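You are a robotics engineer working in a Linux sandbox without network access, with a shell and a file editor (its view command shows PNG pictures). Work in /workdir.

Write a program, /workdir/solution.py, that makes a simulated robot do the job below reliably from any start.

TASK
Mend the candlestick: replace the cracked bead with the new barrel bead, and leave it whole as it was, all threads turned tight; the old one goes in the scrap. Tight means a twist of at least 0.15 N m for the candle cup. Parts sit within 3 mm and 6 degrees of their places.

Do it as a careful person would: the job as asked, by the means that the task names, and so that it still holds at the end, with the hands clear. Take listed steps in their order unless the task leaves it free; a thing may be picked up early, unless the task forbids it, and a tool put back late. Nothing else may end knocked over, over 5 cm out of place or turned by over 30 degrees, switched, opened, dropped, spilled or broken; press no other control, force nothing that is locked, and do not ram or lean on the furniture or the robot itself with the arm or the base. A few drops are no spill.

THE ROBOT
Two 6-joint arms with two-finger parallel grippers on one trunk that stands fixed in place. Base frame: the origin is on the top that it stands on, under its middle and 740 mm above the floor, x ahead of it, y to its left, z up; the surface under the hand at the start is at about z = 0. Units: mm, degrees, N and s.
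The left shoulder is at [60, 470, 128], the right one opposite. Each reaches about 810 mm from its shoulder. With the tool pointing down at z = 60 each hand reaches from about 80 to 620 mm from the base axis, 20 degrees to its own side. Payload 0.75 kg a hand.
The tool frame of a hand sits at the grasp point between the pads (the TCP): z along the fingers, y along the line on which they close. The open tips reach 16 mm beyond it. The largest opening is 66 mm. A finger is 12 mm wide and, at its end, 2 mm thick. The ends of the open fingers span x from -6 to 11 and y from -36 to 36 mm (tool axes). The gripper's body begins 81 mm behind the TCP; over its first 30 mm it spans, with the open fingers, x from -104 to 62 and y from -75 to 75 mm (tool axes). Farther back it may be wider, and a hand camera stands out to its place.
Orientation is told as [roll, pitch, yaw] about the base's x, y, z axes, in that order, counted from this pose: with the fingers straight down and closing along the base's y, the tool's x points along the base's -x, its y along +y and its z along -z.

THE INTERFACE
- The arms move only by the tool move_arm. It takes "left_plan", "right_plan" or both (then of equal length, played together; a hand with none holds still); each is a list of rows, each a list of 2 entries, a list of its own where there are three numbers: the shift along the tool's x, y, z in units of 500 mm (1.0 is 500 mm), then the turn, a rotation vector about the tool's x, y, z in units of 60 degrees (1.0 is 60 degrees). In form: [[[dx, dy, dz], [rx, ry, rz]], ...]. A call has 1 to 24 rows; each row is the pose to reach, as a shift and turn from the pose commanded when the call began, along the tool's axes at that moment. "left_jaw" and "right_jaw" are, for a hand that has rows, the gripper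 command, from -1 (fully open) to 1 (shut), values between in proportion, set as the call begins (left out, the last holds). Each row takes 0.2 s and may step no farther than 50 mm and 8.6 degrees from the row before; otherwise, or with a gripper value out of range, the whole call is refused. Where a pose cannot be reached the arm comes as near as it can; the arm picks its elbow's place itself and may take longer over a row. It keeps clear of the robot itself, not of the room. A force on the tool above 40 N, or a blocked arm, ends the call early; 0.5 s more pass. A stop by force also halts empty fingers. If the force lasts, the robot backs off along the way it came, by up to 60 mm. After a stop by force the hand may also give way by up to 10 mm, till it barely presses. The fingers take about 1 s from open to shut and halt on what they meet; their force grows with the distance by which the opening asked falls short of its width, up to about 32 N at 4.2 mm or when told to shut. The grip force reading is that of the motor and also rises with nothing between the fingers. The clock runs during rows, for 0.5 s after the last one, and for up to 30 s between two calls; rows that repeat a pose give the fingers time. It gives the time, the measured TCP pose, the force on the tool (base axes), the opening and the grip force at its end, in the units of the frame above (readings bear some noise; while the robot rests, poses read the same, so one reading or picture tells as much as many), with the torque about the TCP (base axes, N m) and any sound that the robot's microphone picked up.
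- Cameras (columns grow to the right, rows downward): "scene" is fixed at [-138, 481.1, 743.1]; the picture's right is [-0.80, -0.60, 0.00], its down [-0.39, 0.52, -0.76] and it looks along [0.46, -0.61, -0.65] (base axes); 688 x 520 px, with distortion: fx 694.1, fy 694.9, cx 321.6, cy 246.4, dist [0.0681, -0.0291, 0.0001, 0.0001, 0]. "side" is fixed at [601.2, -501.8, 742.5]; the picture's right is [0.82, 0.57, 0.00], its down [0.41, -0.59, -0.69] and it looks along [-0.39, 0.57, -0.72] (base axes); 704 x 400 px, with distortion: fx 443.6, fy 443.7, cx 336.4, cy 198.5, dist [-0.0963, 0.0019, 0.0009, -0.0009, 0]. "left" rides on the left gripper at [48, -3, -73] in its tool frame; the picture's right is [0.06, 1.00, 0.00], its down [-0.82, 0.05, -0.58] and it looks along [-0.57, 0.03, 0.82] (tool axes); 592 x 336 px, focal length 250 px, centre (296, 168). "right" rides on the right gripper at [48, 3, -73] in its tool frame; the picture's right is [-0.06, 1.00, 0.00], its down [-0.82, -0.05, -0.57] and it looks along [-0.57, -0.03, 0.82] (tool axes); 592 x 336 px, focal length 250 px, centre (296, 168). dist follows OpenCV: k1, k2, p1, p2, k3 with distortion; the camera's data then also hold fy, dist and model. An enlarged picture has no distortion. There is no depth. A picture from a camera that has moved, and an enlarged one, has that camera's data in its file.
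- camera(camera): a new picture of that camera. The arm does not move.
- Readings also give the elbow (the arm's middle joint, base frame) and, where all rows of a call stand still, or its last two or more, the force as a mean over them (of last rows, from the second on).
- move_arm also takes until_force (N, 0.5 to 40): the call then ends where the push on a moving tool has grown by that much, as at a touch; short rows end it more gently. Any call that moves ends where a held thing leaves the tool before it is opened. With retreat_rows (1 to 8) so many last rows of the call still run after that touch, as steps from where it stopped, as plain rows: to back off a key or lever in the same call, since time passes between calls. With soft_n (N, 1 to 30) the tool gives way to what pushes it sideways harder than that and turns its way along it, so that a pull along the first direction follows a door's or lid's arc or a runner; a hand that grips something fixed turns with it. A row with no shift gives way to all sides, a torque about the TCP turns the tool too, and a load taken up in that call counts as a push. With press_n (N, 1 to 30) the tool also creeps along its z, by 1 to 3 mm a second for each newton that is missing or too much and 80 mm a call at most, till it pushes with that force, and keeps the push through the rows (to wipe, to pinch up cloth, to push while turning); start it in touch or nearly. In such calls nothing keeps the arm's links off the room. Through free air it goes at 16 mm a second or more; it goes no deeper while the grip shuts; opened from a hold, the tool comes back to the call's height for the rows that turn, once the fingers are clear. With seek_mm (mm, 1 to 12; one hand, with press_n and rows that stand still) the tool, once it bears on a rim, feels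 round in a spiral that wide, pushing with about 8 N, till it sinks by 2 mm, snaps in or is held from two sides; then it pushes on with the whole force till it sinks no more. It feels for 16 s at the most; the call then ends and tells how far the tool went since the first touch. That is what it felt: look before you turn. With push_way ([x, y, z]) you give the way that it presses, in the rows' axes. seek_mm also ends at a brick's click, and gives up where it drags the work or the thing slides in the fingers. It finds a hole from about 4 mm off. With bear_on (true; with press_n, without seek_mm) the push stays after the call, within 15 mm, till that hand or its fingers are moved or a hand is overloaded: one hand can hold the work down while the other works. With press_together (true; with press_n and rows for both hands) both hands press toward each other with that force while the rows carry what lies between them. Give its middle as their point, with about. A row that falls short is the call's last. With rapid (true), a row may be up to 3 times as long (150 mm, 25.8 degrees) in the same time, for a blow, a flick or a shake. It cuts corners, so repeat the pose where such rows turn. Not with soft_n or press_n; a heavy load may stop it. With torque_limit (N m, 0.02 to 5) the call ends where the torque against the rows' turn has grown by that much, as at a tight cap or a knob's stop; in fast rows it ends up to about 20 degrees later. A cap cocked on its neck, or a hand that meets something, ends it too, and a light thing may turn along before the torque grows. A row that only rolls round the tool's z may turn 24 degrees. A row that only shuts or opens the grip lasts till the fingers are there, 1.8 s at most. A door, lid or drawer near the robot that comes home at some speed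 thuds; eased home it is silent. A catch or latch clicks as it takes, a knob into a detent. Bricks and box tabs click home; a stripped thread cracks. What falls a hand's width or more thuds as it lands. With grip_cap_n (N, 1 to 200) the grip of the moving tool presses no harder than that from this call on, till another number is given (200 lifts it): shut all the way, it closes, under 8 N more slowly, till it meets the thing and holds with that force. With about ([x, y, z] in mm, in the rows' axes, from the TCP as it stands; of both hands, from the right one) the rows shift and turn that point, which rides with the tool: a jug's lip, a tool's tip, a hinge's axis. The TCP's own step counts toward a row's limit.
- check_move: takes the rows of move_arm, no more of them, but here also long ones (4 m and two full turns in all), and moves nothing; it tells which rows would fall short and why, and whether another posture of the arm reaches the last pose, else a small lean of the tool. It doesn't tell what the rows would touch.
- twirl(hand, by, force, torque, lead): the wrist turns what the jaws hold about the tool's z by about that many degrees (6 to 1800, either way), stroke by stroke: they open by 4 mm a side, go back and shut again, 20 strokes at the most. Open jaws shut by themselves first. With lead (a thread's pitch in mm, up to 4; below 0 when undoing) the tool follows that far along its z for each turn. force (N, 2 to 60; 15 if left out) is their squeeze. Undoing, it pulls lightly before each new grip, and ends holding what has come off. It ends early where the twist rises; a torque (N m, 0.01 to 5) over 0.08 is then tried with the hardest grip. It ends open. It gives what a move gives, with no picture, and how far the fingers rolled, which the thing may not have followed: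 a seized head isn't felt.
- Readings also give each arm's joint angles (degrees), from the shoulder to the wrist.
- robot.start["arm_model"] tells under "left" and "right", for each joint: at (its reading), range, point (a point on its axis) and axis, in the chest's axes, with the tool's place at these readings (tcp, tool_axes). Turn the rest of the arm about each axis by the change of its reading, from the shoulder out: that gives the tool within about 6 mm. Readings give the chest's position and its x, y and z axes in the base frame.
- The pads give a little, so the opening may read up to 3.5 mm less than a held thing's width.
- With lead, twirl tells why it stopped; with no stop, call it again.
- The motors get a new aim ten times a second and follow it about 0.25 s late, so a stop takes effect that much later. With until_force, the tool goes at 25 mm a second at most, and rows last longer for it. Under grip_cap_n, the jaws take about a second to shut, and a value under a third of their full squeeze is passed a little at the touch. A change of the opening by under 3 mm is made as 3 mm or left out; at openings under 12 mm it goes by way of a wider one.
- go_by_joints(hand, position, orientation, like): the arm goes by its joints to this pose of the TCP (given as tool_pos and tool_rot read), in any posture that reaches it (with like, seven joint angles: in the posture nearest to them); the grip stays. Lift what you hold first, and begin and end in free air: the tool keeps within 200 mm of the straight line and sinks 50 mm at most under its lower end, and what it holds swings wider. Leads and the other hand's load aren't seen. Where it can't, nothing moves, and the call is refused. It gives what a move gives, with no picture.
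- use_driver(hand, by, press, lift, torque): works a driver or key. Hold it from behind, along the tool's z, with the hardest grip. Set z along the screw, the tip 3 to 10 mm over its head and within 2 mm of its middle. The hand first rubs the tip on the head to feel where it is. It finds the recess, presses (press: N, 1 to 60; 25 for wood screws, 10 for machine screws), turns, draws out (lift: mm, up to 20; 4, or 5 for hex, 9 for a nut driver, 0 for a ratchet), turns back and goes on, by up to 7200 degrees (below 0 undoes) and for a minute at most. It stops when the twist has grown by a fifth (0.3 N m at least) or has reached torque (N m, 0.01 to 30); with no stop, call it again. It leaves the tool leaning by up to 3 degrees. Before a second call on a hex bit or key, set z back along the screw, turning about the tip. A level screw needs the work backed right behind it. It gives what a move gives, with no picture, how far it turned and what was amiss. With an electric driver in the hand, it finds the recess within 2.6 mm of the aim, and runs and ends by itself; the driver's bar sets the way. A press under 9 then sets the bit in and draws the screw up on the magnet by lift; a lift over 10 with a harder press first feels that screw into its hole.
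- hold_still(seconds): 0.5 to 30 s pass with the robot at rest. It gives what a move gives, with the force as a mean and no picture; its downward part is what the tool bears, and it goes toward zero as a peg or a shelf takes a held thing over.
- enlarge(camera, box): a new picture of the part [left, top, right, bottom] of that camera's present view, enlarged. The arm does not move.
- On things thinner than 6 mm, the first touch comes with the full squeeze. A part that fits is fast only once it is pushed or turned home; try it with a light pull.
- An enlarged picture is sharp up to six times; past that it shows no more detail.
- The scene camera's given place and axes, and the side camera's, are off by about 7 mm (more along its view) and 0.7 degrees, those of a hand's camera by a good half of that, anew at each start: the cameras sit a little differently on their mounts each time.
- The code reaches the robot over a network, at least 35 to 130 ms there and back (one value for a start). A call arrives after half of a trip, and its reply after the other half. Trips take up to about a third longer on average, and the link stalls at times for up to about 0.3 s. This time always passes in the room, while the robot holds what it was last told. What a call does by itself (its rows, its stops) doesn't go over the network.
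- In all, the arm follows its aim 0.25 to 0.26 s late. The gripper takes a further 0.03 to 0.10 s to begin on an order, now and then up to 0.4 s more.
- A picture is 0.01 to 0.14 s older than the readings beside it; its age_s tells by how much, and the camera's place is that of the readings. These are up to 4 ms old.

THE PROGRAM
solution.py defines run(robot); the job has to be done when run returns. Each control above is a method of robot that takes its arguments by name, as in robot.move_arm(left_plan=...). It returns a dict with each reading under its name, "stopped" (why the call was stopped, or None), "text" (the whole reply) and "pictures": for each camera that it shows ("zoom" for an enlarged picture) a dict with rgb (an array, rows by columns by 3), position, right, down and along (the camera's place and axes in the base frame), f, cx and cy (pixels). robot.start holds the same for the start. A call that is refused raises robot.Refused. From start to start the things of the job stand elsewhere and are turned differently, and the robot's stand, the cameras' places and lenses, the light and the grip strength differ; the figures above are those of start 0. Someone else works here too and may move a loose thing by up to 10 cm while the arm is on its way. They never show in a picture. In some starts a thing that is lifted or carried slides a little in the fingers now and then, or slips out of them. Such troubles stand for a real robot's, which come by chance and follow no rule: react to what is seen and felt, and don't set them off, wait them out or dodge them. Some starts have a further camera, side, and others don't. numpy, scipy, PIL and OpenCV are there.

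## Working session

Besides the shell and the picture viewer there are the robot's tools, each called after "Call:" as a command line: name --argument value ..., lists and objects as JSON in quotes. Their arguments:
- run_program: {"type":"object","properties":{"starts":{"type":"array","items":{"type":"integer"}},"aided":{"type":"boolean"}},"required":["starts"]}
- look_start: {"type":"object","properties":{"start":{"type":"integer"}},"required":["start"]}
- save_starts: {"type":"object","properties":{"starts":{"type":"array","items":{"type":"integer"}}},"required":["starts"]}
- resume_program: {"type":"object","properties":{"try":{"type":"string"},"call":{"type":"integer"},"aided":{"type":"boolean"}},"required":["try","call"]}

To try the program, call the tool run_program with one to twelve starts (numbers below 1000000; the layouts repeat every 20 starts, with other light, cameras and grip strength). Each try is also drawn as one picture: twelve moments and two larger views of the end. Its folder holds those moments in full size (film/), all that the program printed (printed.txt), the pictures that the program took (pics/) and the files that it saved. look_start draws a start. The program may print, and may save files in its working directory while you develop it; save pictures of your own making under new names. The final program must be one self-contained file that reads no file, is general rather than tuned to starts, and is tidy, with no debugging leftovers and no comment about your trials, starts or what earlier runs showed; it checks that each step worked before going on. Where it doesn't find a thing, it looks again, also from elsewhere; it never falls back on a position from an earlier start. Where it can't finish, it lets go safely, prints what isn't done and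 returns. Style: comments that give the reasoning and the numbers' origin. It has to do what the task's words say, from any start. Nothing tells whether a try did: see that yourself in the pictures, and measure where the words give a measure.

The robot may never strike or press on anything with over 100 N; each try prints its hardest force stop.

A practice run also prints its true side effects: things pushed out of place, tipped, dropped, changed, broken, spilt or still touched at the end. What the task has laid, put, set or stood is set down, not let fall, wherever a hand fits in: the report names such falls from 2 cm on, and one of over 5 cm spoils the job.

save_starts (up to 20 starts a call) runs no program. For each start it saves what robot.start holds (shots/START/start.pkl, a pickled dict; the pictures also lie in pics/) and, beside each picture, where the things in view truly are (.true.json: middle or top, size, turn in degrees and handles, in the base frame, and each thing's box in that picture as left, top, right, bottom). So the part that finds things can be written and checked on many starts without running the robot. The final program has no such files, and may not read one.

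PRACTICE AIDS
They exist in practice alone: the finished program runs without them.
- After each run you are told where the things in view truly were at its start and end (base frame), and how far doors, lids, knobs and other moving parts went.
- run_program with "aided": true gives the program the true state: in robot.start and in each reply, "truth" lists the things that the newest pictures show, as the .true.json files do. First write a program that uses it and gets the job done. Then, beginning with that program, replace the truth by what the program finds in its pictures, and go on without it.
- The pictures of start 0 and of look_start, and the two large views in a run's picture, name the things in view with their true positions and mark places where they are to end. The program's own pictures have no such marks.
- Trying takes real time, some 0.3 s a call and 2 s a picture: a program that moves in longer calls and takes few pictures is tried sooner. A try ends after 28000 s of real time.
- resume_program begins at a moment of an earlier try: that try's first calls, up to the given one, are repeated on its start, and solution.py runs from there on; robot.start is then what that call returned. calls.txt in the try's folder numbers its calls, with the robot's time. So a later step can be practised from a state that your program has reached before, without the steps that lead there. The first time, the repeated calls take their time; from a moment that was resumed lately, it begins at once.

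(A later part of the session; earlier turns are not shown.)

```bash
cd /workdir && cat src/e_job.py | sed -n 1,420p
```

```text
# ---------------------------------------------------------------- the job

THREAD_LENGTH = 4.0    # the cup rises by this much, 1 mm a turn, before it comes free
WRIST_STROKE = 160.0   # the wrist rolls this far either way; its stops are at 175 degrees
# (squeeze in N, mm aimed too deep). A light grip lets the running cup find its own axis, where a hard
# one would rock the stick. It slips at 0.2 N m, so the seat takes the full grip, and a press of some
# 10 N that keeps the foot from turning along.
RUNNING, SEATED = (16.0, 5.0), (FULL_GRIP, 12.0)
# At the seat the twist grows by 0.03 N m in a step of 12 degrees. When five readings average this
# much, the last is 0.25 N m: over the 0.15 asked for by several times the mean's scatter of 0.02.
TWIST_STEP, TIGHT = 12.0, 0.19


class Job(Bench):

    def __init__(self, robot):
        super().__init__(robot)
        self.screwed_on, self.checked, self.shaken = True, False, False
        self.rise = self.lean = self.stroke = 0.0

    # -- planning

    def grip_pose(self, part, base, azimuth, lean):
        """The hand's pose for taking a part; the lowest corner of a fingertip stays above its underside."""
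        tool = hand_axes(azimuth, lean)
        corner = tool @ (np.array([11, 0, FINGER_TIP]) - part.grip_point)
        return base + max(part.grip_height, 0.6 - corner[2]) * UP - tool @ part.grip_point, tool

    def pose_for(self, arm, part, base, azimuth):
        """The hand's pose at which the part that it holds stands upright at a place."""
        tcp, tool = arm.pose()
        turn = turn_between(part.axis(), UP)
        turn = rotation(UP * DEG * (azimuth - heading(np.cross(turn @ tool[:, 1], UP)))) @ turn
        return base + turn @ (tcp - part.at()), turn @ tool

    def approach(self, arm, part, base, lean, on_rod=False):
        """The azimuth from which a hand can take or leave a part at a place; None if there is none."""
        obstacles = self.obstacles(arm, [part, arm.other] + [self.stick] * on_rod)
        # A grip never comes out quite as planned, so the plan leaves some reach and room to spare.
        spare = 0 if part.holder is arm else 1
        bearing, best = heading(base - arm.shoulder), (2.5 + 1.5 * spare, None)
        for turn in (0, 20, -20, 40, -40, 60, -60, 90, -90):
            tcp, tool = (self.pose_for(arm, part, base, bearing + turn) if part.holder is arm
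                         else self.grip_pose(part, base, bearing + turn, lean))
            if on_rod and hand_distance((self.stick.at(ROD_TOP) - tcp) @ tool, part.width) < 7:
                continue
            above = (ROD_TOP + 20 - base[2] if on_rod else 35) * UP
            back = part.hover * tool[:, 2]
            gaps = []
            for point in (tcp + above, tcp, tcp - back):
                q = arm.posture(point, tool, elbow=(35 if on_rod else 22) + 6 * spare)
                gaps.append(-1 if q is None else self.clearance(arm, q, obstacles, part.width + 20, at_work=True))
                if gaps[-1] <= best[0]:
                    break
            best = max(best, (min(gaps), bearing + turn), key=lambda option: option[0])
            if best[0] > 11:
                break
        return best[1]

    def free_spots(self, body, gap):
        """Places on the board or the bare table where a body would stand this far from all else."""
        bare = self.bare > 0.5
        for other in self.bodies():
            bare |= norm((PLAN - other.at())[..., :2]) < other.radius + 25
        spots = PLAN[::3, ::3].reshape(-1, 3).copy()
        room = cv2.distanceTransform(bare.astype(np.uint8), cv2.DIST_L2, 3)[::3, ::3].ravel() * CELL
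        on_board = self.board.beyond(spots) < -body.radius - 14
        free = on_board | ((self.board.beyond(spots) > body.radius + 14) & (room > body.radius + 8))
        free &= (self.tray.beyond(spots) > body.radius + gap) & (spots[:, 0] > 150) & (spots[:, 0] < self.free_to - 50)
        for other in self.bodies():
            if other is not body and other.holder is None:
                free &= norm((spots - other.at())[:, :2]) > body.radius + other.radius + gap * (2 if other is self.stick else 1)
        spots[on_board, 2] = BOARD_TOP
        return spots[free]

    def spot_for(self, part, hands):
        """The handiest free place that each of some (arm, lean) can work at."""
        spots = self.free_spots(part, 36)
        cost = sum((norm((spots - arm.shoulder)[:, :2]) - 400) ** 2 for arm, _ in hands) / 100
        cost += 0.3 * norm(spots - self.stick.at()) - 150 * (spots[:, 2] > 0) * (len(hands) == 1)
        for spot in spots[np.argsort(cost)[:160:2]]:
            if all(self.approach(arm, part, spot, lean) is not None for arm, lean in hands):
                return spot
        return None

    def plan(self, part, goal):
        """The arm, its lean and the place for a part's next trip. Only the right arm works at the rod."""
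        on_rod = part.holder is self.stick
        if part.holder in self.arms:
            takers = [(part.holder, None)]
        else:
            takers = [(arm, lean) for arm in ([self.right] if on_rod else [self.right, self.left]) for lean in part.leans
                      if self.approach(arm, part, part.at(), lean, on_rod) is not None]
        for arm, lean in takers:
            if goal is self.board:
                place = self.spot_for(part, [(arm, lean)])
            else:
                place = self.stick.at(part.seat) if goal is self.stick else self.tray.middle + TRAY_FLOOR * UP
                if (goal is self.stick and arm is self.left) or self.approach(arm, part, place, lean, goal is self.stick) is None:
                    continue
            if place is not None:
                return arm, lean, (None if goal is self.stick else place)
        # No hand reaches both ends, so the part is passed on by way of the table.
        for arm, lean in takers:
            for hands in ([(arm, lean), (arm.other, part.leans[0])], [(arm, lean), (arm.other, part.leans[-1])]):
                place = self.spot_for(part, hands)
                if place is not None:
                    return arm, lean, place
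        raise Trouble('no hand can bring the %s to the %s' % (part.name, goal.name))

    # -- handling

    def look_at_rod(self, parts):
        """Measures the stick and some parts from two sides; one side will do if the other fails."""
        self.stick.unsettle([0.4, 0.4, 0])
        return self.look([self.stick] + parts, self.arms) or self.look([self.stick] + parts, [self.right])

    def holds(self, arm, part):
        """The opening tells whether shut jaws have a part; the pads give up to 3.5 mm."""
        return arm.jaw == 1 and part.width - 7 < arm.opening < part.width + 2

    def shut_on(self, arm, part, squeeze=FULL_GRIP):
        arm.set_jaws(0, squeeze)
        if not self.holds(arm, part):
            raise Setback('the jaws did not close on the %s' % part.name)

    def take_hold(self, arm, part):
        self.shut_on(arm, part)
        part.hand_over(arm)
        self.belief.reset(part.slots[4:5], 0, [0.2])      # the jaws centre it between them
        part.unsettle([0.3, 0, 0.3], 1)

    def hover_over(self, arm, part, lean):
        """Looks at a part from just behind the grip, again if it was well off. Gives the hand's azimuth."""
        on_rod = part.holder is self.stick
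        for _ in range(4):
            expected = part.at()
            azimuth = self.approach(arm, part, expected, lean, on_rod)
            if azimuth is None:
                raise Setback('the %s is out of reach' % part.name)
            tcp, tool = self.grip_pose(part, expected, azimuth, lean)
            arm.open_to(part.width + 20)
            self.travel(arm, self.posture(arm, tcp - part.hover * tool[:, 2], tool))
            part.unsettle([0.5, 0.5, 0.2 * on_rod])
            if on_rod:
                self.stick.unsettle([0.5, 0.5, 0])
            if not self.look([self.stick, part] if on_rod else [part], [arm]):
                part.known = on_rod
                raise Setback('the %s is not where it was' % part.name)
            if norm(part.at() - expected) < 7:
                break
        return azimuth

    def reach_for(self, arm, part, lean):
        """Brings the open jaws round a part."""
        azimuth = self.hover_over(arm, part, lean)
        tcp, tool = self.grip_pose(part, part.at(), azimuth, lean)
        arm.settle(tcp - 9 * tool[:, 2], tool, 1.6)
        arm.settle(tcp, tool, 1.3)
        note('reached', part.name, arm.pose()[0] - tcp)

    def lift(self, arm, part):
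        """Raises a part straight up until it is seen to be clear of the rod, or of the table."""
        on_rod = self.offset_on_rod(part)[0] < 10
        base = self.stick.at(ROD_TOP + 20) if on_rod else part.at() * [1, 1, 0] + 38 * UP
        azimuth = heading(np.cross(arm.pose()[1][:, 1], UP))
        for _ in range(3):
            arm.glide(*self.pose_for(arm, part, base, azimuth), step=8, free=False)
            self.check_held(arm, part)
            if part.at()[2] > base[2] - 7:
                return
        raise Setback('the %s does not come up' % part.name)

    def let_go(self, arm, part, holder):
        """Opens the jaws and draws the hand back along its fingers."""
        arm.set_jaws(part.width + 16)
        part.hand_over(holder)
        part.unsettle(0.7, 1)
        if holder is None:
            part.stand_at(self.ground(part.at()))
        if part is not self.cup or holder is None:
            arm.shift(-HOVER * arm.pose()[1][:, 2], step=8)

    def check_held(self, arm, part):
        """Measures a part in the hand, since it may have slid."""
        part.unsettle([1, 0.05, 1], 1)
        if not (self.holds(arm, part) and self.look([part], [arm])):
            raise Setback('the %s is not seen in the hand' % part.name)
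        note('held', part.name, self.belief.x[part.slots[3:]] - part.grip_point, angle(part.axis(), -arm.pose()[1][:, 2]))

    def set_down(self, arm, part, place):
        azimuth = self.approach(arm, part, place, None)
        if azimuth is None:
            raise Setback('no room to set the %s down' % part.name)
        self.travel(arm, self.posture(arm, *self.pose_for(arm, part, place + 32 * UP, azimuth)))
        self.check_held(arm, part)
        if self.tray.beyond(place) < 0 and not self.tray.lies_round(place, [self.picture(arm)]):
            raise Setback('the scrap tray is not where it was')
        arm.glide(*self.pose_for(arm, part, place + 6 * UP, azimuth))
        # Aiming a little too deep makes sure that it touches; the soft arm then presses with 1 or 2 N.
        arm.glide(*self.pose_for(arm, part, place - 1.5 * UP, azimuth), step=3, free=False)
        note('down', part.name, part.at() - place)
        self.let_go(arm, part, None)
        part.known = self.look([part], [arm])
        if not part.known:
            raise Setback('the %s does not stand where it was set' % part.name)

    def posture(self, arm, tcp, tool):
        q = arm.posture(tcp, tool)
        if q is None:
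            raise Setback('the %s arm cannot reach that far' % arm.name)
        return q

    def offset_on_rod(self, part):
        """How far a part's bore is off the rod, and its height on the stick."""
        offset = part.at() - self.stick.at()
        return norm(offset[:2]), offset[2]

    def put_on_rod(self, arm, part):
        seat = part.seat + THREAD_LENGTH * (part is self.cup)
        azimuth = self.approach(arm, part, self.stick.at(seat), None, on_rod=True)
        if azimuth is None:
            raise Setback('the rod is out of reach')

        def pose(height):
            return self.pose_for(arm, part, self.stick.at(height), azimuth)

        self.travel(arm, self.posture(arm, *pose(ROD_TOP + 20)))
        entry = max(seat - 1.5, ROD_TOP - 9)
        for _ in range(5):
            part.unsettle([1, 0.05, 1], 1)
            if not self.look_at_rod([part]):
                raise Setback('the %s and the rod are not both seen' % part.name)
            # The bores' chamfers catch the rod's tip from about 2.5 mm off.
            arm.settle(*pose(ROD_TOP + 5), 0.8, tries=4)
            note('aimed', part.name, part.at() - self.stick.at())
            arm.glide(*pose(entry), step=3, free=False)
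            part.unsettle([0.7, 0.05, 1], 1)
            seen = self.look_at_rod([part])
            off, height = self.offset_on_rod(part)
            note('entered', part.name, seen, part.at() - self.stick.at(), angle(part.axis(), UP))
            if seen and off < 3 and height < max(seat + 1.8, entry + 4):
                break
            arm.shift((ROD_TOP + 20 - height) * UP, step=6)
        else:
            raise Setback('the %s would not go on the rod' % part.name)
        if entry > seat:
            if entry > seat + 12:
                arm.glide(*pose(seat + 6), step=7, free=False)
            arm.glide(*pose(seat - 1.5), step=3, free=False)
        note('seated', part.name, part.at() - self.stick.at(seat))
        self.let_go(arm, part, self.stick)
        part.put(self.stick.at(seat), [1, 1, 1.2], 1, holder=self.stick)
        seen = self.look_at_rod([part])
        off, height = self.offset_on_rod(part)
        note('left', part.name, seen, part.at() - self.stick.at(seat))
        if not seen or off > 3 or abs(height - seat) > 2:
            raise Setback('the %s does not sit on its seat' % part.name)

    def carry(self, part, goal):
        """One trip of a part: to its goal, or to where the other hand can take it."""
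        arm, lean, place = self.plan(part, goal)
        note('plan', part.name, arm.name, lean, place)
        for point in [part.at()] * (part.holder is None) + [place] * (place is not None):
            self.make_room(arm, point)
        if part.holder is not arm:
            self.reach_for(arm, part, lean)
            self.take_hold(arm, part)
            self.lift(arm, part)
        if place is None:
            self.watch_rod()
            self.put_on_rod(arm, part)
        else:
            self.set_down(arm, part, place)

    # -- the thread

    def on_cup(self, turn, depth=0.0):
        """The hand's pose round the cup, turned clockwise by some degrees from the arm's own bearing."""
        tcp = self.stick.at(self.cup.seat + THREAD_LENGTH / 2 + self.cup.grip_height - depth)
        return tcp, hand_axes(heading(tcp - self.right.shoulder) - turn, self.lean)

    def reach_for_cup(self, swing, elbow):
        """Brings the open jaws round the cup: straight down if the arm reaches, so that the wrist alone turns.

        Else the hand leans, as little as keeps the elbow bent while it swings so far to either side.
        """
        arm, cup = self.right, self.cup
        obstacles = self.obstacles(arm, [self.stick, self.left])
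        for self.lean in (0, 15, 20, 25, 30, 35, 40):
            self.stroke, bend = (swing, elbow) if self.lean else (WRIST_STROKE, 40)
            postures = [arm.posture(*self.on_cup(turn), bend) for turn in (-self.stroke, 0, self.stroke)]
            if (all(q is not None and self.clearance(arm, q, obstacles, FULL_OPENING, at_work=True) > 10 for q in postures)
                    and self.approach(arm, cup, cup.at(), self.lean, on_rod=True) is not None):
                note('lean', self.lean, self.stroke)
                self.watch_rod()
                return self.reach_for(arm, cup, self.lean)
        raise Trouble('the candle cup is out of reach')

    def wind_to(self, turn, depth=0.0):
        """Turns the hand about the cup's axis, aiming some mm too deep if it is to press."""
        arm = self.right
        if self.lean == 0:
            now = arm.command[5] / DEG
            arm.roll_to(turn)
        else:
            now = heading(self.stick.at() - arm.shoulder) - heading(np.cross(arm.pose()[1][:, 1], UP))
            path = [arm.q]
            for step in np.linspace(now, turn, int(abs(turn - now) / 6.5) + 2)[1:]:
                path.append(arm.readings_for(*self.on_cup(step, depth), path[-1])[0])
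            arm.follow(path[1:], free=depth == 0)
        if depth:
            self.expect_cup(self.rise - (turn - now) / 360)

    def expect_cup(self, rise, sigma=0.4):
        """Notes how far the cup is up its thread."""
        self.rise = float(np.clip(rise, 0, THREAD_LENGTH))
        self.cup.put(self.stick.at(self.cup.seat + self.rise), [0.3, 0.3, sigma], 0.3, holder=self.stick)

    def grip_cup(self, turn, squeeze, depth):
        """Turns the open hand to the start of a stroke, centres it over the stick, and grips the cup."""
        arm = self.right
        self.release_cup()
        self.wind_to(turn)
        self.stick.unsettle([1, 1, 0])
        if not (self.look([self.stick], [self.left] + [arm] * (self.lean > 0)) or self.look([self.stick], self.fixed)):
            raise Setback('the candlestick is not where it was')
        (tcp, tool), (at, axes) = self.on_cup(turn), arm.pose()
        note('stroke', self.stick.at(), at - tcp, angle(tool[:, 2], axes[:, 2]), self.rise)
        if norm((at - tcp) * [1, 1, 0.35]) > 1.6 or angle(tool[:, 2], axes[:, 2]) > 1:
            arm.settle(tcp, turn_between(axes[:, 2], tool[:, 2]) @ axes, 1.2)
        if self.lean == 0:
            arm.relax()
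        self.shut_on(arm, self.cup, squeeze)
        if self.lean == 0:
            arm.press_down(depth)

    def release_cup(self):
        if self.right.jaw == 1:
            self.right.relax()
            self.right.set_jaws(self.cup.width + 16)

    def run_cup(self, way, grip):
        """One whole stroke, clockwise (1) or back (-1)."""
        self.grip_cup(-way * self.stroke, *grip)
        self.wind_to(way * self.stroke, grip[1])

    def measure_rise(self):
        """Lets go of the cup, and measures how far it is up its thread from just above it."""
        self.release_cup()
        self.wind_to(0)
        self.stick.unsettle([1.5, 1.5, 0])
        self.expect_cup(self.rise, 1.8)
        self.hover_over(self.right, self.cup, self.lean)
        rise = self.offset_on_rod(self.cup)[1] - self.cup.seat
        note('rise', rise, self.rise)
        # Counted turns are finer than the camera, unless they are plainly wrong.
        if abs(rise - self.rise) > 1:
            self.expect_cup(rise)
        return rise

    def unscrew(self):
        """Turns the cup until 1.5 more turns raise it no further; on its thread they raise it by 1.5 mm."""
        before = self.rise
        for _ in range(5):
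            self.reach_for_cup(60, 52)
            turns = max(THREAD_LENGTH + 0.3 - self.rise, 1.5)
            for _ in range(int(np.ceil(turns * 180 / self.stroke))):
                self.run_cup(-1, SEATED if self.rise < 0.3 else RUNNING)
            rise = self.measure_rise()
            if rise > THREAD_LENGTH / 2 and rise - before < 0.75:
                self.screwed_on = False
                return
            before = rise
        raise Setback('the cup does not come loose')

    def screw_tight(self):
        """Runs the cup down in whole strokes to near its seat, then in small steps until the twist is there."""
        self.reach_for_cup(60, 52)
        while self.rise - self.stroke / 180 > 0.25:
            self.run_cup(1, RUNNING)
        if self.lean:
            # The less the hand leans, the better its wrist feels the twist.
            self.measure_rise()
            self.reach_for_cup(30, 44)
        turns, twists = np.arange(-self.stroke, self.stroke + 1, TWIST_STEP), []
        for step in range(int((self.rise + 1.5) * 360 / TWIST_STEP)):
            k = step % (len(turns) - 1)
            if k == 0:
                self.grip_cup(turns[0], *SEATED)
            self.wind_to(turns[k + 1], SEATED[1])
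            twists.append(self.right.twist())
            # What the wrist reads while the cup still runs freely is its own friction, 0.05 to 0.14 N m.
            friction = np.clip(np.median(twists[:max(8, step - 8)]), 0.05, 0.14)
            note('twist', turns[k + 1], twists[-1], np.mean(twists[-5:]) - friction, self.rise, self.right.pose()[0] - self.on_cup(0)[0])
            if step > 1 and np.mean(twists[-5:]) - friction > TIGHT:
                break
        else:
            self.measure_rise()
            raise Setback('the cup does not get tight')
        self.expect_cup(0)
        if self.measure_rise() > 1.6:
            raise Setback('the cup is tight but not down on the pan')
        self.screwed_on = True

    # -- setbacks

    def back_off(self, arm):
        """Gets a hand out from among things: straight up if it has a part, else open and back along its fingers."""
        for part in self.riders(arm):
            if self.holds(arm, part):
                return self.lift(arm, part)
            part.hand_over(None)
            part.known = False
        arm.set_jaws(min(FULL_OPENING, max(arm.opening, 52)) if arm.jaw == 1 else (1 - arm.jaw) * FULL_OPENING / 2)
        if self.clearance(arm, arm.q, self.obstacles(arm), arm.opening) < 15:
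            arm.shift(-25 * arm.pose()[1][:, 2])
```

```bash
cd /workdir && sed -n 420,560p src/e_job.py; cat src/dev.py
```

```text
    def take_stock(self):
        """Gets the hands clear and finds out afresh where everything is."""
        for arm in self.arms:
            self.back_off(arm)
        for arm in self.arms:
            if not self.riders(arm):
                self.rest(arm)
        cameras = self.fixed + [arm for arm in self.arms if not self.riders(arm)]
        if not self.look([self.stick], cameras):
            self.find(self.stick)
        if not self.tray.known:
            self.find(self.tray)
        for part in self.parts:
            if not part.known:
                self.find_lost(part)
        self.free_to = max(self.free_to, self.front())

    def find_lost(self, part):
        """A part that slips over the rod mostly slides back to its seat; else it is sought on the table."""
        last = part.at()
        if self.offset_on_rod(part)[0] < 30 and all(other.seat < part.seat for other in self.riders(self.stick)):
            self.watch_rod()
            seat = part.seat + THREAD_LENGTH * (part is self.cup)
            part.put(self.stick.at(seat), [1, 1, 1.2], 1, holder=self.stick)
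            if self.fit(self.close_ups([self.stick], self.fixed + [self.left]), [self.stick, part], least=0.45):
                return
            part.put(last, 1, 1)
            part.known = False
        self.find(part)

    # -- the order of work

    def scrapped(self):
        return self.old_bead.holder is None and self.tray.beyond(self.old_bead.at(15)) < -10

    def check_work(self):
        """Looks at the mended stick part by part, and at the bead in the tray."""
        self.rest(self.right)
        self.watch_rod()
        for part in self.riders(self.stick):
            part.unsettle(0.3, 0.3)
        self.stick.unsettle([0.4, 0.4, 0])
        if not self.look([self.stick] + self.riders(self.stick), self.arms + self.fixed):
            raise Setback('the mended candlestick is not seen whole')
        for part in self.riders(self.stick):
            off, height = self.offset_on_rod(part)
            note('final', part.name, off, height - part.seat)
            if off > 3 or abs(height - part.seat) > 3:
                raise Trouble('the %s is off its place' % part.name)
        self.rest(self.left)
        bead, cameras = self.old_bead, self.fixed + self.arms
        bead.known = self.look([bead], cameras)
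        if not (bead.known and self.tray.lies_round(bead.at(), self.close_ups([bead], cameras, 25))):
            raise Setback('the cracked bead is not seen in the scrap')
        self.checked = self.scrapped()

    def next_step(self):
        """What is to be done next follows from how things stand, so the job can go on after any setback."""
        if not self.surveyed:
            return 'look over the table', self.survey
        if self.shaken:
            return 'take stock', self.take_stock
        if self.old_bead.holder is self.stick:
            if self.screwed_on:
                return 'unscrew the candle cup', self.unscrew
            for part in [self.cup] + self.upper_parts:
                if part.holder is not None:
                    return 'take off the ' + part.name, lambda: self.carry(part, self.board)
        if not self.scrapped():
            return 'put the cracked bead in the scrap', lambda: self.carry(self.old_bead, self.tray)
        for part in [self.new_bead] + self.upper_parts[::-1] + [self.cup]:
            if part.holder is not self.stick:
                return 'put on the ' + part.name, lambda: self.carry(part, self.stick)
        if not self.screwed_on:
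            return 'screw the candle cup tight', self.screw_tight
        if not self.checked:
            return 'check the work', self.check_work
        return None, None

    def work(self):
        """Takes step after step; after a setback it takes stock and tries again, a few times for each step."""
        tries = []
        while True:
            name, step = self.next_step()
            if step is None:
                return
            tries.append(name)
            if tries.count(name) > (20 if self.shaken else 7):
                raise Trouble('could not ' + name)
            note('step', self, name)
            try:
                step()
                self.shaken = False
            except (Setback, self.robot.Refused) as setback:
                print('Setback in "%s": %s' % (name, setback))
                note('SETBACK', setback)
                self.shaken = True

    def put_away(self, arm):
        """Sets down what a hand holds: on a free place, or failing that on what lies under it."""
        for part in self.riders(arm):
            try:
                self.carry(part, self.board)
            except (Setback, Trouble):
                if part.holder is arm:
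                    below = [body.at(body.height)[2] for body in self.bodies()
                             if body is not part and norm((body.at() - part.at())[:2]) < body.radius + part.radius]
                    arm.shift((max(below + [self.ground(part.at())]) - part.at()[2]) * UP, step=5, free=False)
                    self.let_go(arm, part, None)

    def leave(self):
        """Empties the hands and takes them clear, as far as each of these moves can be made."""
        for arm in self.arms:
            for move in (self.back_off, self.put_away, self.rest):
                try:
                    move(arm)
                except (Setback, self.robot.Refused) as setback:
                    print('The %s hand could not be cleared: %s' % (arm.name, setback))

    def undone(self):
        whole = all(part.holder is self.stick for part in [self.cup] + self.upper_parts)
        return [text for done, text in ((self.surveyed and self.scrapped(), 'the cracked bead is not in the scrap'),
                                        (self.new_bead.holder is self.stick, 'the new bead is not on the stick'),
                                        (whole, 'the stick is not whole'),
                                        (self.screwed_on and self.rise < 1, 'the candle cup is not tight'),
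                                        (self.checked, 'the work is not checked')) if not done]


def run(robot):
    job = Job(robot)
    try:
        job.work()
    except Trouble as trouble:
        print('Giving up: %s.' % trouble)
    job.leave()
    print('Not done: %s.' % '; '.join(job.undone()) if job.undone() else 'The candlestick is mended.')


# ======== development only
import os, time, pickle, sys, traceback
np.set_printoptions(precision=1,suppress=True,linewidth=220,floatmode='fixed')
DEV=dict(n=0,verbose=1,t=0,calls=0,truth=None)
def _save(view,tag,marks):
    im=np.clip(view.rgb[:,:,::-1],0,255).astype(np.uint8).copy()
    for uv,c in marks:
        for q in uv: cv2.circle(im,(int(q[0]),int(q[1])),0,c,-1)
    DEV['n']+=1; os.makedirs('dbg',exist_ok=True); cv2.putText(im,tag,(3,im.shape[0]-5),0,.45,(0,255,255),1)
    cv2.imwrite('dbg/%03d.jpg'%DEV['n'],im,[1,90]); return DEV['n']
def log(*a):
    with open('log.txt','a') as f: print('[%d %.0f]'%(DEV['calls'],DEV['t']),*[('%.2f'%x if isinstance(x,float) else x) for x in a],file=f)
TN={'candlestick':'candlestick foot','candle cup':'candle cup','drip pan':'drip pan','purple bead':'purple cone bead','orange bead':'orange ball bead','spacer':'brass spacer','cracked bead':'cracked bead','new bead':'barrel bead'}
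def terr(b):
    c=[t for t in DEV['truth'] or [] if t['name']==TN.get(b.name) and 'centre' in t]
    if not c: return ''
    m=b.at(b.height/2); t=min(c,key=lambda t:norm(m-t['centre']))
    return ' e%s t%d'%(np.round(m-t['centre']).astype(int),t['tilt'])
def note(kind,*a):
    if kind=='fit':
        views,wanted,bodies,arms,good,met,sur=a; ns=[]
        sh=' '.join('%d/%d'%tuple(m) for m in met.values())
        for v in views:
            v.refresh(); ns.append(_save(v,'%s %s %s %.0f %s'%(v.camera.name,'+'.join(b.name for b in wanted),sh,sur,good),[(v.pixel(p),(255,0,255)) for _,_,p,_ in outlines(v,bodies,arms)]))
        log('  fit',ns,''.join(v.camera.name[0] for v in views),'ok' if good else 'BAD',sh,'s%.0f'%sur,'; '.join('%s %s %.1f%s'%(b.name[-5:],b.at(),angle(b.axis(),UP),terr(b)) for b in wanted))
    elif kind=='fingers':
        v,good,share,sur=a; tcp,tool=v.camera.pose(); v.refresh()
        n=_save(v,'fingers',[(v.pixel(tcp+finger_outline(v,v.camera.opening)[0]@tool.T),(255,0,255))])
        x=v.camera.belief.x[v.camera.mount]; log('  fingers',n,v.camera.name,good,'%.2f %.0f'%(share,sur),x[:3]/DEG,x[3:])
    elif kind=='move':
        arm,r=a; h=arm.name; DEV['t']=r['t']; p,R=arm.pose()
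        log('    mv',h[0],p,'lean %.1f'%angle(R[:,2],-UP),'F',r[h+'_contact_force'],'Tz',float(arm.twist()),'w',r[h+'_grip_width'],'lag',(arm.q-arm.command)/DEG,extra(r) or '')
    elif kind=='step':
        log('=====',a[1]); dump(a[0],a[0].shaken)
        if a[1]==STOP: raise _Stop
    elif kind=='reread':
        arm,q=a; d=arm.chain(q)[0]-arm.chain(arm.q)[0]; log('    rr',arm.name[0],d)
    else: log(kind,*a)
def extra(r):
    return [l for l in r['text'].split('\n') if not l.startswith(('t:','left_','right_','chest','left joints allow','right joints allow'))]
class Counted:
    def __init__(s,r): s._r=r
    def __getstate__(s): return {}
    def __getattr__(s,k):
        if k.startswith('_'): raise AttributeError(k)
        f=getattr(s._r,k)
        if k in ('start','Refused'): return f
        def g(**o):
            DEV['calls']+=1
            try: r=f(**o)
            except s._r.Refused as e: log('REFUSED',k,e); raise
            if k=='move_arm' and DEV.get('spy'): g2=s.camera(camera=DEV['spy'])
            if r.get('truth') and k!='move_arm':
                DEV['truth']=r['truth']
                if DEV.get('show'): log('      truth',[(t['name'][-9:],*t['centre'],t['yaw'],t['tilt']) for t in r['truth'] if 'centre' in t and any(n in t['name'] for n in DEV['show'])])
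            return r
        return g
class _P(pickle.Pickler):
    def persistent_id(s,o): return o.__name__ if isinstance(o,type) and globals().get(o.__name__) is o else None
class _U(pickle.Unpickler):
    def persistent_load(s,n): return globals()[n]
_fit=Bench.fit
def _dumping_fit(s,views,wanted,**o):
    if DEV.get('fits',1) and 'OFFLINE' not in os.environ:
        os.makedirs('fits',exist_ok=True); fr,s.frames=s.frames,None
        keep=[v.rgb for v in views]; rep=[a.reply for a in s.arms]
        for v in views: v.rgb=np.clip(v.rgb+.5,0,255).astype(np.uint8)
        for a in s.arms: a.reply=None
        _P(open('fits/%03d.pkl'%(DEV['n']+1),'wb')).dump((s,views,wanted,o,DEV['truth']))
        s.frames=fr
        for v,k in zip(views,keep): v.rgb=k
        for a,k in zip(s.arms,rep): a.reply=k
    return _fit(s,views,wanted,**o)
Bench.fit=_dumping_fit
def dump(job,k):
    os.makedirs('ck',exist_ok=True); _P(open('ck/%d.pkl'%DEV['calls'],'wb')).dump((job,k,dict(DEV)))
_run,_Job=run,Job
class _Stop(BaseException): pass
def run(robot):
    global Job
    if RESUME:
        job,first,d=_U(open('/workdir/runs/%s/ck/%d.pkl'%RESUME,'rb')).load(); job.robot._r=robot; DEV.update(d); DEV['n']=0
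        for k,v in dict(shaken=first is True,rise=0.0,checked=False,lean=0,stroke=0).items(): job.__dict__.setdefault(k,v)
        job.tray.__dict__.setdefault('known',True)
    else: job=Job(Counted(robot))
    DEV.update(EXTRA)
    try:
        if 'exp' in EXTRA: return globals()[EXTRA['exp']](job)
        def once(r):
            global Job
            Job=_Job; return job
        Job=once; _run(robot)
    except _Stop: return
    except Exception as e: log(traceback.format_exc()); print('FAILED',repr(e)); return
    print('done',DEV['t'],int(time.process_time()))
```

```bash
cd /workdir && cat src/d_bench.py
```

```text
# ---------------------------------------------------------------- the bench

ROD_TOP = 176.0
PAD_MIDDLE = 2.5                   # tool x midway across the fingertips, which span -6 to 11 mm
BOARD_TOP, TRAY_FLOOR = 6.0, 4.0
HOVER = 42.0                       # how far back along the fingers a hand looks before it takes a part


class Part(Body):
    """A part that goes on the rod, and how a hand holds it."""

    def __init__(self, belief, name, shape, seat, grip_height, grip_depth, leans):
        super().__init__(belief, name, [(shape, 0)])
        self.seat, self.grip_height, self.leans, self.width = seat, grip_height, leans, 2 * self.radius
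        self.grip_point = np.array([PAD_MIDDLE, 0, grip_depth])
        self.colour = self.pieces[0].colour
        self.hover = HOVER if leans[0] else 25


class Bench:
    """Both arms, the cameras and what stands on the table: looking at it and moving among it."""

    def __init__(self, robot):
        self.robot, self.belief = robot, Belief()
        self.left, self.right = self.arms = [Arm(robot, self.belief, name) for name in ('left', 'right')]
        self.left.other, self.right.other = self.right, self.left
        self.fixed = [FixedCamera(self.belief, name) for name in ('scene', 'side') if name in robot.start['pictures']]
        self.frames = {camera: View(robot.start['pictures'][camera.name], camera) for camera in self.fixed + self.arms}
        # What lies under the cracked bead stays on the rod and counts as the stick.
        self.stick = Body(self.belief, 'candlestick', [('foot', 0), ('rod', 0), ('green', 30), ('spacer', 62)])
        # Seats are heights on the stick. Each grip keeps the fingertips a millimetre
        # or more above whatever the part rests on. The barrel sits so low that the
        # hand must lean, or the rod's tip would meet its body.
        self.cup = Part(self.belief, 'candle cup', 'cup', 168, 32, 0, [0, 15, 25, 33, 40])
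        self.upper_parts = [Part(self.belief, 'drip pan', 'pan', 163, 9.5, 10.5, [15, 25, 33, 40]),
                            Part(self.belief, 'purple bead', 'purple', 143, 10, 9, [15, 25, 33, 40]),
                            Part(self.belief, 'orange bead', 'orange', 116, 13.5, 6, [15, 25, 33, 40]),
                            Part(self.belief, 'spacer', 'spacer', 104, 6.5, 12, [15, 25, 33, 40])]
        self.old_bead, self.new_bead = (Part(self.belief, name, 'barrel', 74, 15, 7.5, [29, 36, 43])
                                        for name in ('cracked bead', 'new bead'))
        self.cup.grip_point[0] = 0     # on the wrist's axis, so that rolling turns it in place
        self.parts = [self.cup, *self.upper_parts, self.old_bead, self.new_bead]
        self.board, self.tray = Rectangle('board', (240, 200), BOARD_TOP, 1), Rectangle('scrap tray', (110, 90), 22, 2)
        self.bare, self.free_to, self.surveyed = np.zeros(PLAN.shape[:2]), np.inf, False
        for arm in self.arms:
            arm.rest = arm.posture(np.array([190, 300 * arm.side, 280.0]), hand_axes(-30 * arm.side, 5))

    def bodies(self):
        return [body for body in [self.stick] + self.parts if body.known]

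    def riders(self, holder):
        return [body for body in self.bodies() if body.holder is holder]

    def ground(self, point):
        """The height of what a thing at this place rests on."""
        for rectangle, z in ((self.tray, TRAY_FLOOR), (self.board, BOARD_TOP)):
            if rectangle.middle is not None and rectangle.beyond(point) < 0:
                return z
        return 0.0

    # -- looking

    def picture(self, camera, points=None, margin=10):
        """A picture, enlarged to some points and a margin in mm if they are given."""
        if points is None:
            picture = self.robot.camera(camera=camera.name)['pictures'][camera.name]
        else:
            frame = self.frames[camera].refresh()
            uv, pad = frame.pixel(points), 4 + margin * frame.f / max(frame.depth(points).mean(), 50)
            low = np.clip(uv.min(0) - pad, 0, frame.size - 40)
            high = np.clip(uv.max(0) + pad, low + 40, frame.size)
            picture = self.robot.enlarge(camera=camera.name, box=[int(v) for v in (*low, *high)])['pictures']['zoom']
        view = View(picture, camera)
        if camera in self.arms:
            camera.read_view(view)
        return view.refresh()

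    def close_ups(self, wanted, cameras, margin=10):
        points = np.vstack([body.cloud() for owner in wanted for body in [owner] + self.riders(owner)])
        return [self.picture(camera, points, margin) for camera in cameras]

    def fit(self, views, wanted, **limits):
        return fit(self.belief, views, wanted, self.bodies(), self.arms, **limits)

    def look(self, wanted, cameras, margin=10):
        """Measures bodies where they are expected, then allowing for a shift. Tells whether they were there."""
        views = self.close_ups(wanted, cameras, margin)
        if self.fit(views, wanted):
            return True
        for body in wanted:
            if body.holder in self.arms:
                body.unsettle([6, 0.3, 6], 8)
            elif body.holder is None:
                body.unsettle([6, 6, 0])
        return bool(self.fit(views, wanted, least=0.45))

    def viewpoint(self, arm, target, turn, lean, distance):
        """A posture from which a hand's camera sees a point, as near to the wished one as reach allows."""
        bearing = heading(target - arm.shoulder)
        for more_lean, more_distance, share in ((0, 0, 1), (10, 0, 1), (10, 30, 0.7), (20, 40, 0.6), (-10, 0, 1),
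                                                (25, 80, 0.4), (10, 120, 0.3), (30, 140, 0), (-20, -40, 0.5)):
            tool = hand_axes(bearing + turn * share, min(lean + more_lean, 42))
            q = arm.posture(target - tool @ (arm.lens_axes[:, 2] * (distance + more_distance) + arm.lens), tool)
            if q is not None and self.clearance(arm, q, self.obstacles(arm), FULL_OPENING) > 25:
                return q
        return None

    # -- keeping clear

    def obstacles(self, arm, without=()):
        """Points on all that an arm must keep clear of, the other arm and the trunk's foot included."""
        without = [arm, *self.riders(arm), *without]
        clouds = [body.cloud() for body in self.bodies() if body not in without and body.holder not in without]
        clouds += [55 * RING[::5] + z * UP for z in (30, 70)]
        if arm.other not in without:
            tcp, tool, pivots, _ = arm.other.true_chain(arm.other.q)
            clouds.append(tcp + hand_corners(FULL_OPENING) @ tool.T)
            clouds.append((np.linspace([pivots[2], pivots[4]], [pivots[4], tcp], 7)[:, :, None] + 35 * RING[::10]).reshape(-1, 3))
        if self.tray.middle is not None:
            clouds.append(self.tray.rim())
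        return np.vstack(clouds)

    def front(self):
        """The x up to which the table is known to be free: just past the job's own things."""
        clouds = [rectangle.rim() for rectangle in (self.board, self.tray) if rectangle.middle is not None]
        clouds += [body.cloud() for body in self.bodies() if body.holder is None]
        return np.vstack(clouds)[:, 0].max() + 15 if self.board.middle is not None else np.inf

    def clearance(self, arm, q, obstacles, opening, at_work=False):
        """The least gap (mm) between an arm in a posture, with what it holds, and all else.

        At work, the fingertips and what they hold are meant to be down on the table.
        """
        tcp, tool, pivots, _ = arm.true_chain(q)
        corners = tcp + hand_corners(opening) @ tool.T
        near = obstacles[norm(obstacles - tcp) < 330]
        forearm = np.linspace(pivots[2], pivots[4], 9)
        # The leaflet stands somewhere past the front, and leans away by 20 degrees or more.
        gaps = [hand_distance((near - tcp) @ tool, opening), norm(obstacles[::3, None] - forearm).ravel() - 40,
                self.free_to + 0.35 * corners[:, 2] - corners[:, 0], corners[:-4 if at_work else None, 2] - BOARD_TOP]
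        at, axes = arm.pose()
        for body in [] if at_work else self.riders(arm):
            base, frame = body.pose()
            base, frame = tcp + tool @ axes.T @ (base - at), tool @ axes.T @ frame
            local = (near - base) @ frame
            gaps.append(np.max([norm(local[:, :2]) - body.radius, -local[:, 2], local[:, 2] - body.height], 0))
            gaps.append((base + body.skin @ frame.T)[:, 2] - BOARD_TOP)
        return np.concatenate(gaps).min()

    def travel(self, arm, goal):
        """Takes an arm to a posture by the simplest route that keeps 20 mm clear of things, or nearly."""
        if abs(goal - arm.q).max() < 1.5 * DEG:
            return
        obstacles, opening = self.obstacles(arm), max(arm.opening, (1 - arm.jaw) * FULL_OPENING / 2)
        ends = [(arm.true_chain(q)[0], self.clearance(arm, q, obstacles, opening)) for q in (arm.q, goal)]

        def moved(q, by):
            tcp, tool = arm.true_chain(q)[:2]
            q, miss = arm.readings_for(tcp + by, tool, q)
            return q if miss < 0.5 and arm.easy(q) else None

        def raised(q, rise):
            return moved(q, rise * unit(UP - arm.true_chain(q)[1][:, 2]))

        def spare(route):
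            gaps = []
            for a, b in zip([arm.q] + route, route):
                count = int(max(norm(arm.chain(a)[0] - arm.chain(b)[0]) / 15, abs(a - b).max() / (4 * DEG))) + 2
                for q in np.linspace(a, b, count)[1:]:
                    # Close to either end, the gap that the end itself has will do.
                    tcp = arm.true_chain(q)[0]
                    need = min(20, *(gap - 2 + 0.2 * norm(tcp - end) for end, gap in ends))
                    gaps.append(self.clearance(arm, q, obstacles, opening) - need)
            return min(gaps)

        def routes():
            yield []
            # The higher end first steps out level, towards the lower one.
            (high, top), (_, low) = sorted(zip((arm.q, goal), (tcp for tcp, _ in ends)), key=lambda end: -end[1][2])
            for share in (0.4, 0.7, 1):
                yield [moved(high, share * (low - top) * [1, 1, 0])]
            for rise in (40, 90, 160, 240):
                a, b = raised(arm.q, rise), raised(goal, rise)
                yield from ([b], [a], [a, b])
            for rise in (0, 40, 90):
                yield [raised(arm.q, rise), arm.rest, raised(goal, rise)]

        best = -12, None
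        for route in routes():
            if all(q is not None for q in route):
                best = max(best, (spare(route + [goal]), route), key=lambda option: option[0])
                if best[0] >= 0:
                    break
        if best[1] is None:
            raise Setback('no clear way for the %s arm' % arm.name)
        note('route', arm.name, len(best[1]), round(best[0], 1), [int(gap) for _, gap in ends])
        arm.swing(best[1] + [goal])

    def rest(self, arm):
        self.travel(arm, arm.rest)

    def make_room(self, arm, point):
        """Sends the other arm away if it is near where this one is to work."""
        if norm((arm.other.pose()[0] - point)[:2]) < 330:
            self.rest(arm.other)

    def watch_rod(self):
        """Sets the left hand where its camera sees the rod from the side."""
        q = self.viewpoint(self.left, self.stick.at(135), 0, 36, 310)
        if q is not None and abs(q - self.left.q).max() > 4 * DEG:
            self.travel(self.left, q)
            self.left.relax()

    # -- finding things

    def overviews(self):
        """Yields pictures from all cameras; each time the hands look from somewhere else."""
        for x, y, turn in ((None,) * 3, (200, 130, 25), (150, 400, -35), (330, 250, 50)):
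            for arm in self.arms:
                if not self.riders(arm):
                    q = arm.rest if x is None else arm.posture(np.array([x, y * arm.side, 300.0]), hand_axes(-turn * arm.side, 0))
                    if q is not None:
                        self.travel(arm, q)
            yield [self.picture(camera) for camera in self.fixed + self.arms]

    def find_stick(self, views):
        """Looks for the green bead, and tries whether the whole stick stands there."""
        for view in views:
            for place in blobs(view, 'green', 46, 20)[:4]:
                if 100 < place[0] < 560 and abs(place[1]) < 420:
                    self.stick.put(place * [1, 1, 0], [20, 20, 0.01], 0.02)
                    if self.fit(self.close_ups([self.stick], [view.camera], 35), [self.stick], least=0.45):
                        return True
        return False

    def find_part(self, part, views):
        """Looks for a part by its colour, and tries the places that no other thing explains, nearest first."""
        others, last = [body.cloud() for body in self.bodies() if body is not part], part.at()
        places = [(place, view) for view in views for place in blobs(view, part.colour, part.height / 2, part.radius)[:6]
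                  if min(norm(place - arm.shoulder) for arm in self.arms) < 700
                  and all(norm(np.cross(cloud - place, unit(place - view.place))).min() > 8 for cloud in others)]
        if self.surveyed:
            places.sort(key=lambda option: norm(option[0] - last) // 60)
        for place, view in places:
            part.put(place * [1, 1, 0] + self.ground(place) * UP, [10, 10, 0.05], 0.02)
            if not self.fit(self.close_ups([part], [view.camera], 25), [part], least=0.55):
                continue
            # Out there it may be a picture on the leaflet, which a second camera would see elsewhere.
            seconds = [other.camera for other in views if other is not view and other.refresh().shows(part.at(), 20)]
            if place[0] < self.free_to + 20 or any(self.fit(self.close_ups([part], [camera]), [part], least=0.55)
                                                   for camera in seconds):
                return True
        part.put(last, 1, 1)
        part.known = False
        return False

    def find(self, thing):
        for views in self.overviews():
            if thing in (self.board, self.tray):
                found = thing.find(views)
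            else:
                found = self.find_stick(views) if thing is self.stick else self.find_part(thing, views[::-1])
            if found:
                return
        raise Trouble('the %s was not found' % thing.name)

    def calibrate(self, arm, viewpoints):
        """Learns an arm's errors by viewing the stick from several sides, and its camera's from the fingertips."""
        fingers = False
        for turn, lean, distance in viewpoints:
            q = self.viewpoint(arm, self.stick.at(110), turn, lean, distance)
            if q is None:
                continue
            self.travel(arm, q)
            if not fingers:
                tcp, tool = arm.pose()
                fingers = fit_fingers(self.belief, self.picture(arm, tcp + np.array([[5, 40, 5], [5, -40, 5]]) @ tool.T, 18))
            doubt = np.sqrt(self.belief.cov[arm.offsets[4], arm.offsets[4]]) / DEG
            if not self.look([self.stick], [arm], 12 + 12 * doubt):
                self.find(self.stick)
        self.rest(arm)

    def survey(self):
        """Finds the stick, learns the arms' errors on it, and then finds the board, the tray and the new bead."""
        for arm in self.arms:
            arm.anchor()
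        self.stick.put(np.zeros(3), 1, 1)
        for part in self.parts[:-1]:
            part.put(part.seat * UP, 0.2, 0.2, holder=self.stick)
        if not self.find_stick([self.frames[camera] for camera in self.fixed]):
            self.find(self.stick)
        self.rest(self.left)
        self.calibrate(self.right, ((0, 0, 300), (-60, 5, 270), (-30, 35, 220), (30, 35, 220), (60, 5, 270)))
        self.calibrate(self.left, ((0, 10, 320), (50, 10, 280), (-40, 30, 260)))
        views = next(self.overviews())
        self.fit([view for view in views if view.camera in self.fixed], [self.stick])
        self.bare = np.max([plan_view(view, 0)[0] for view in views], 0)
        for rectangle in (self.board, self.tray):
            if not rectangle.find(views):
                self.find(rectangle)
        self.free_to = self.front()
        if not self.find_part(self.new_bead, views[::-1]):
            self.find(self.new_bead)
        self.free_to, self.surveyed = self.front(), True
```

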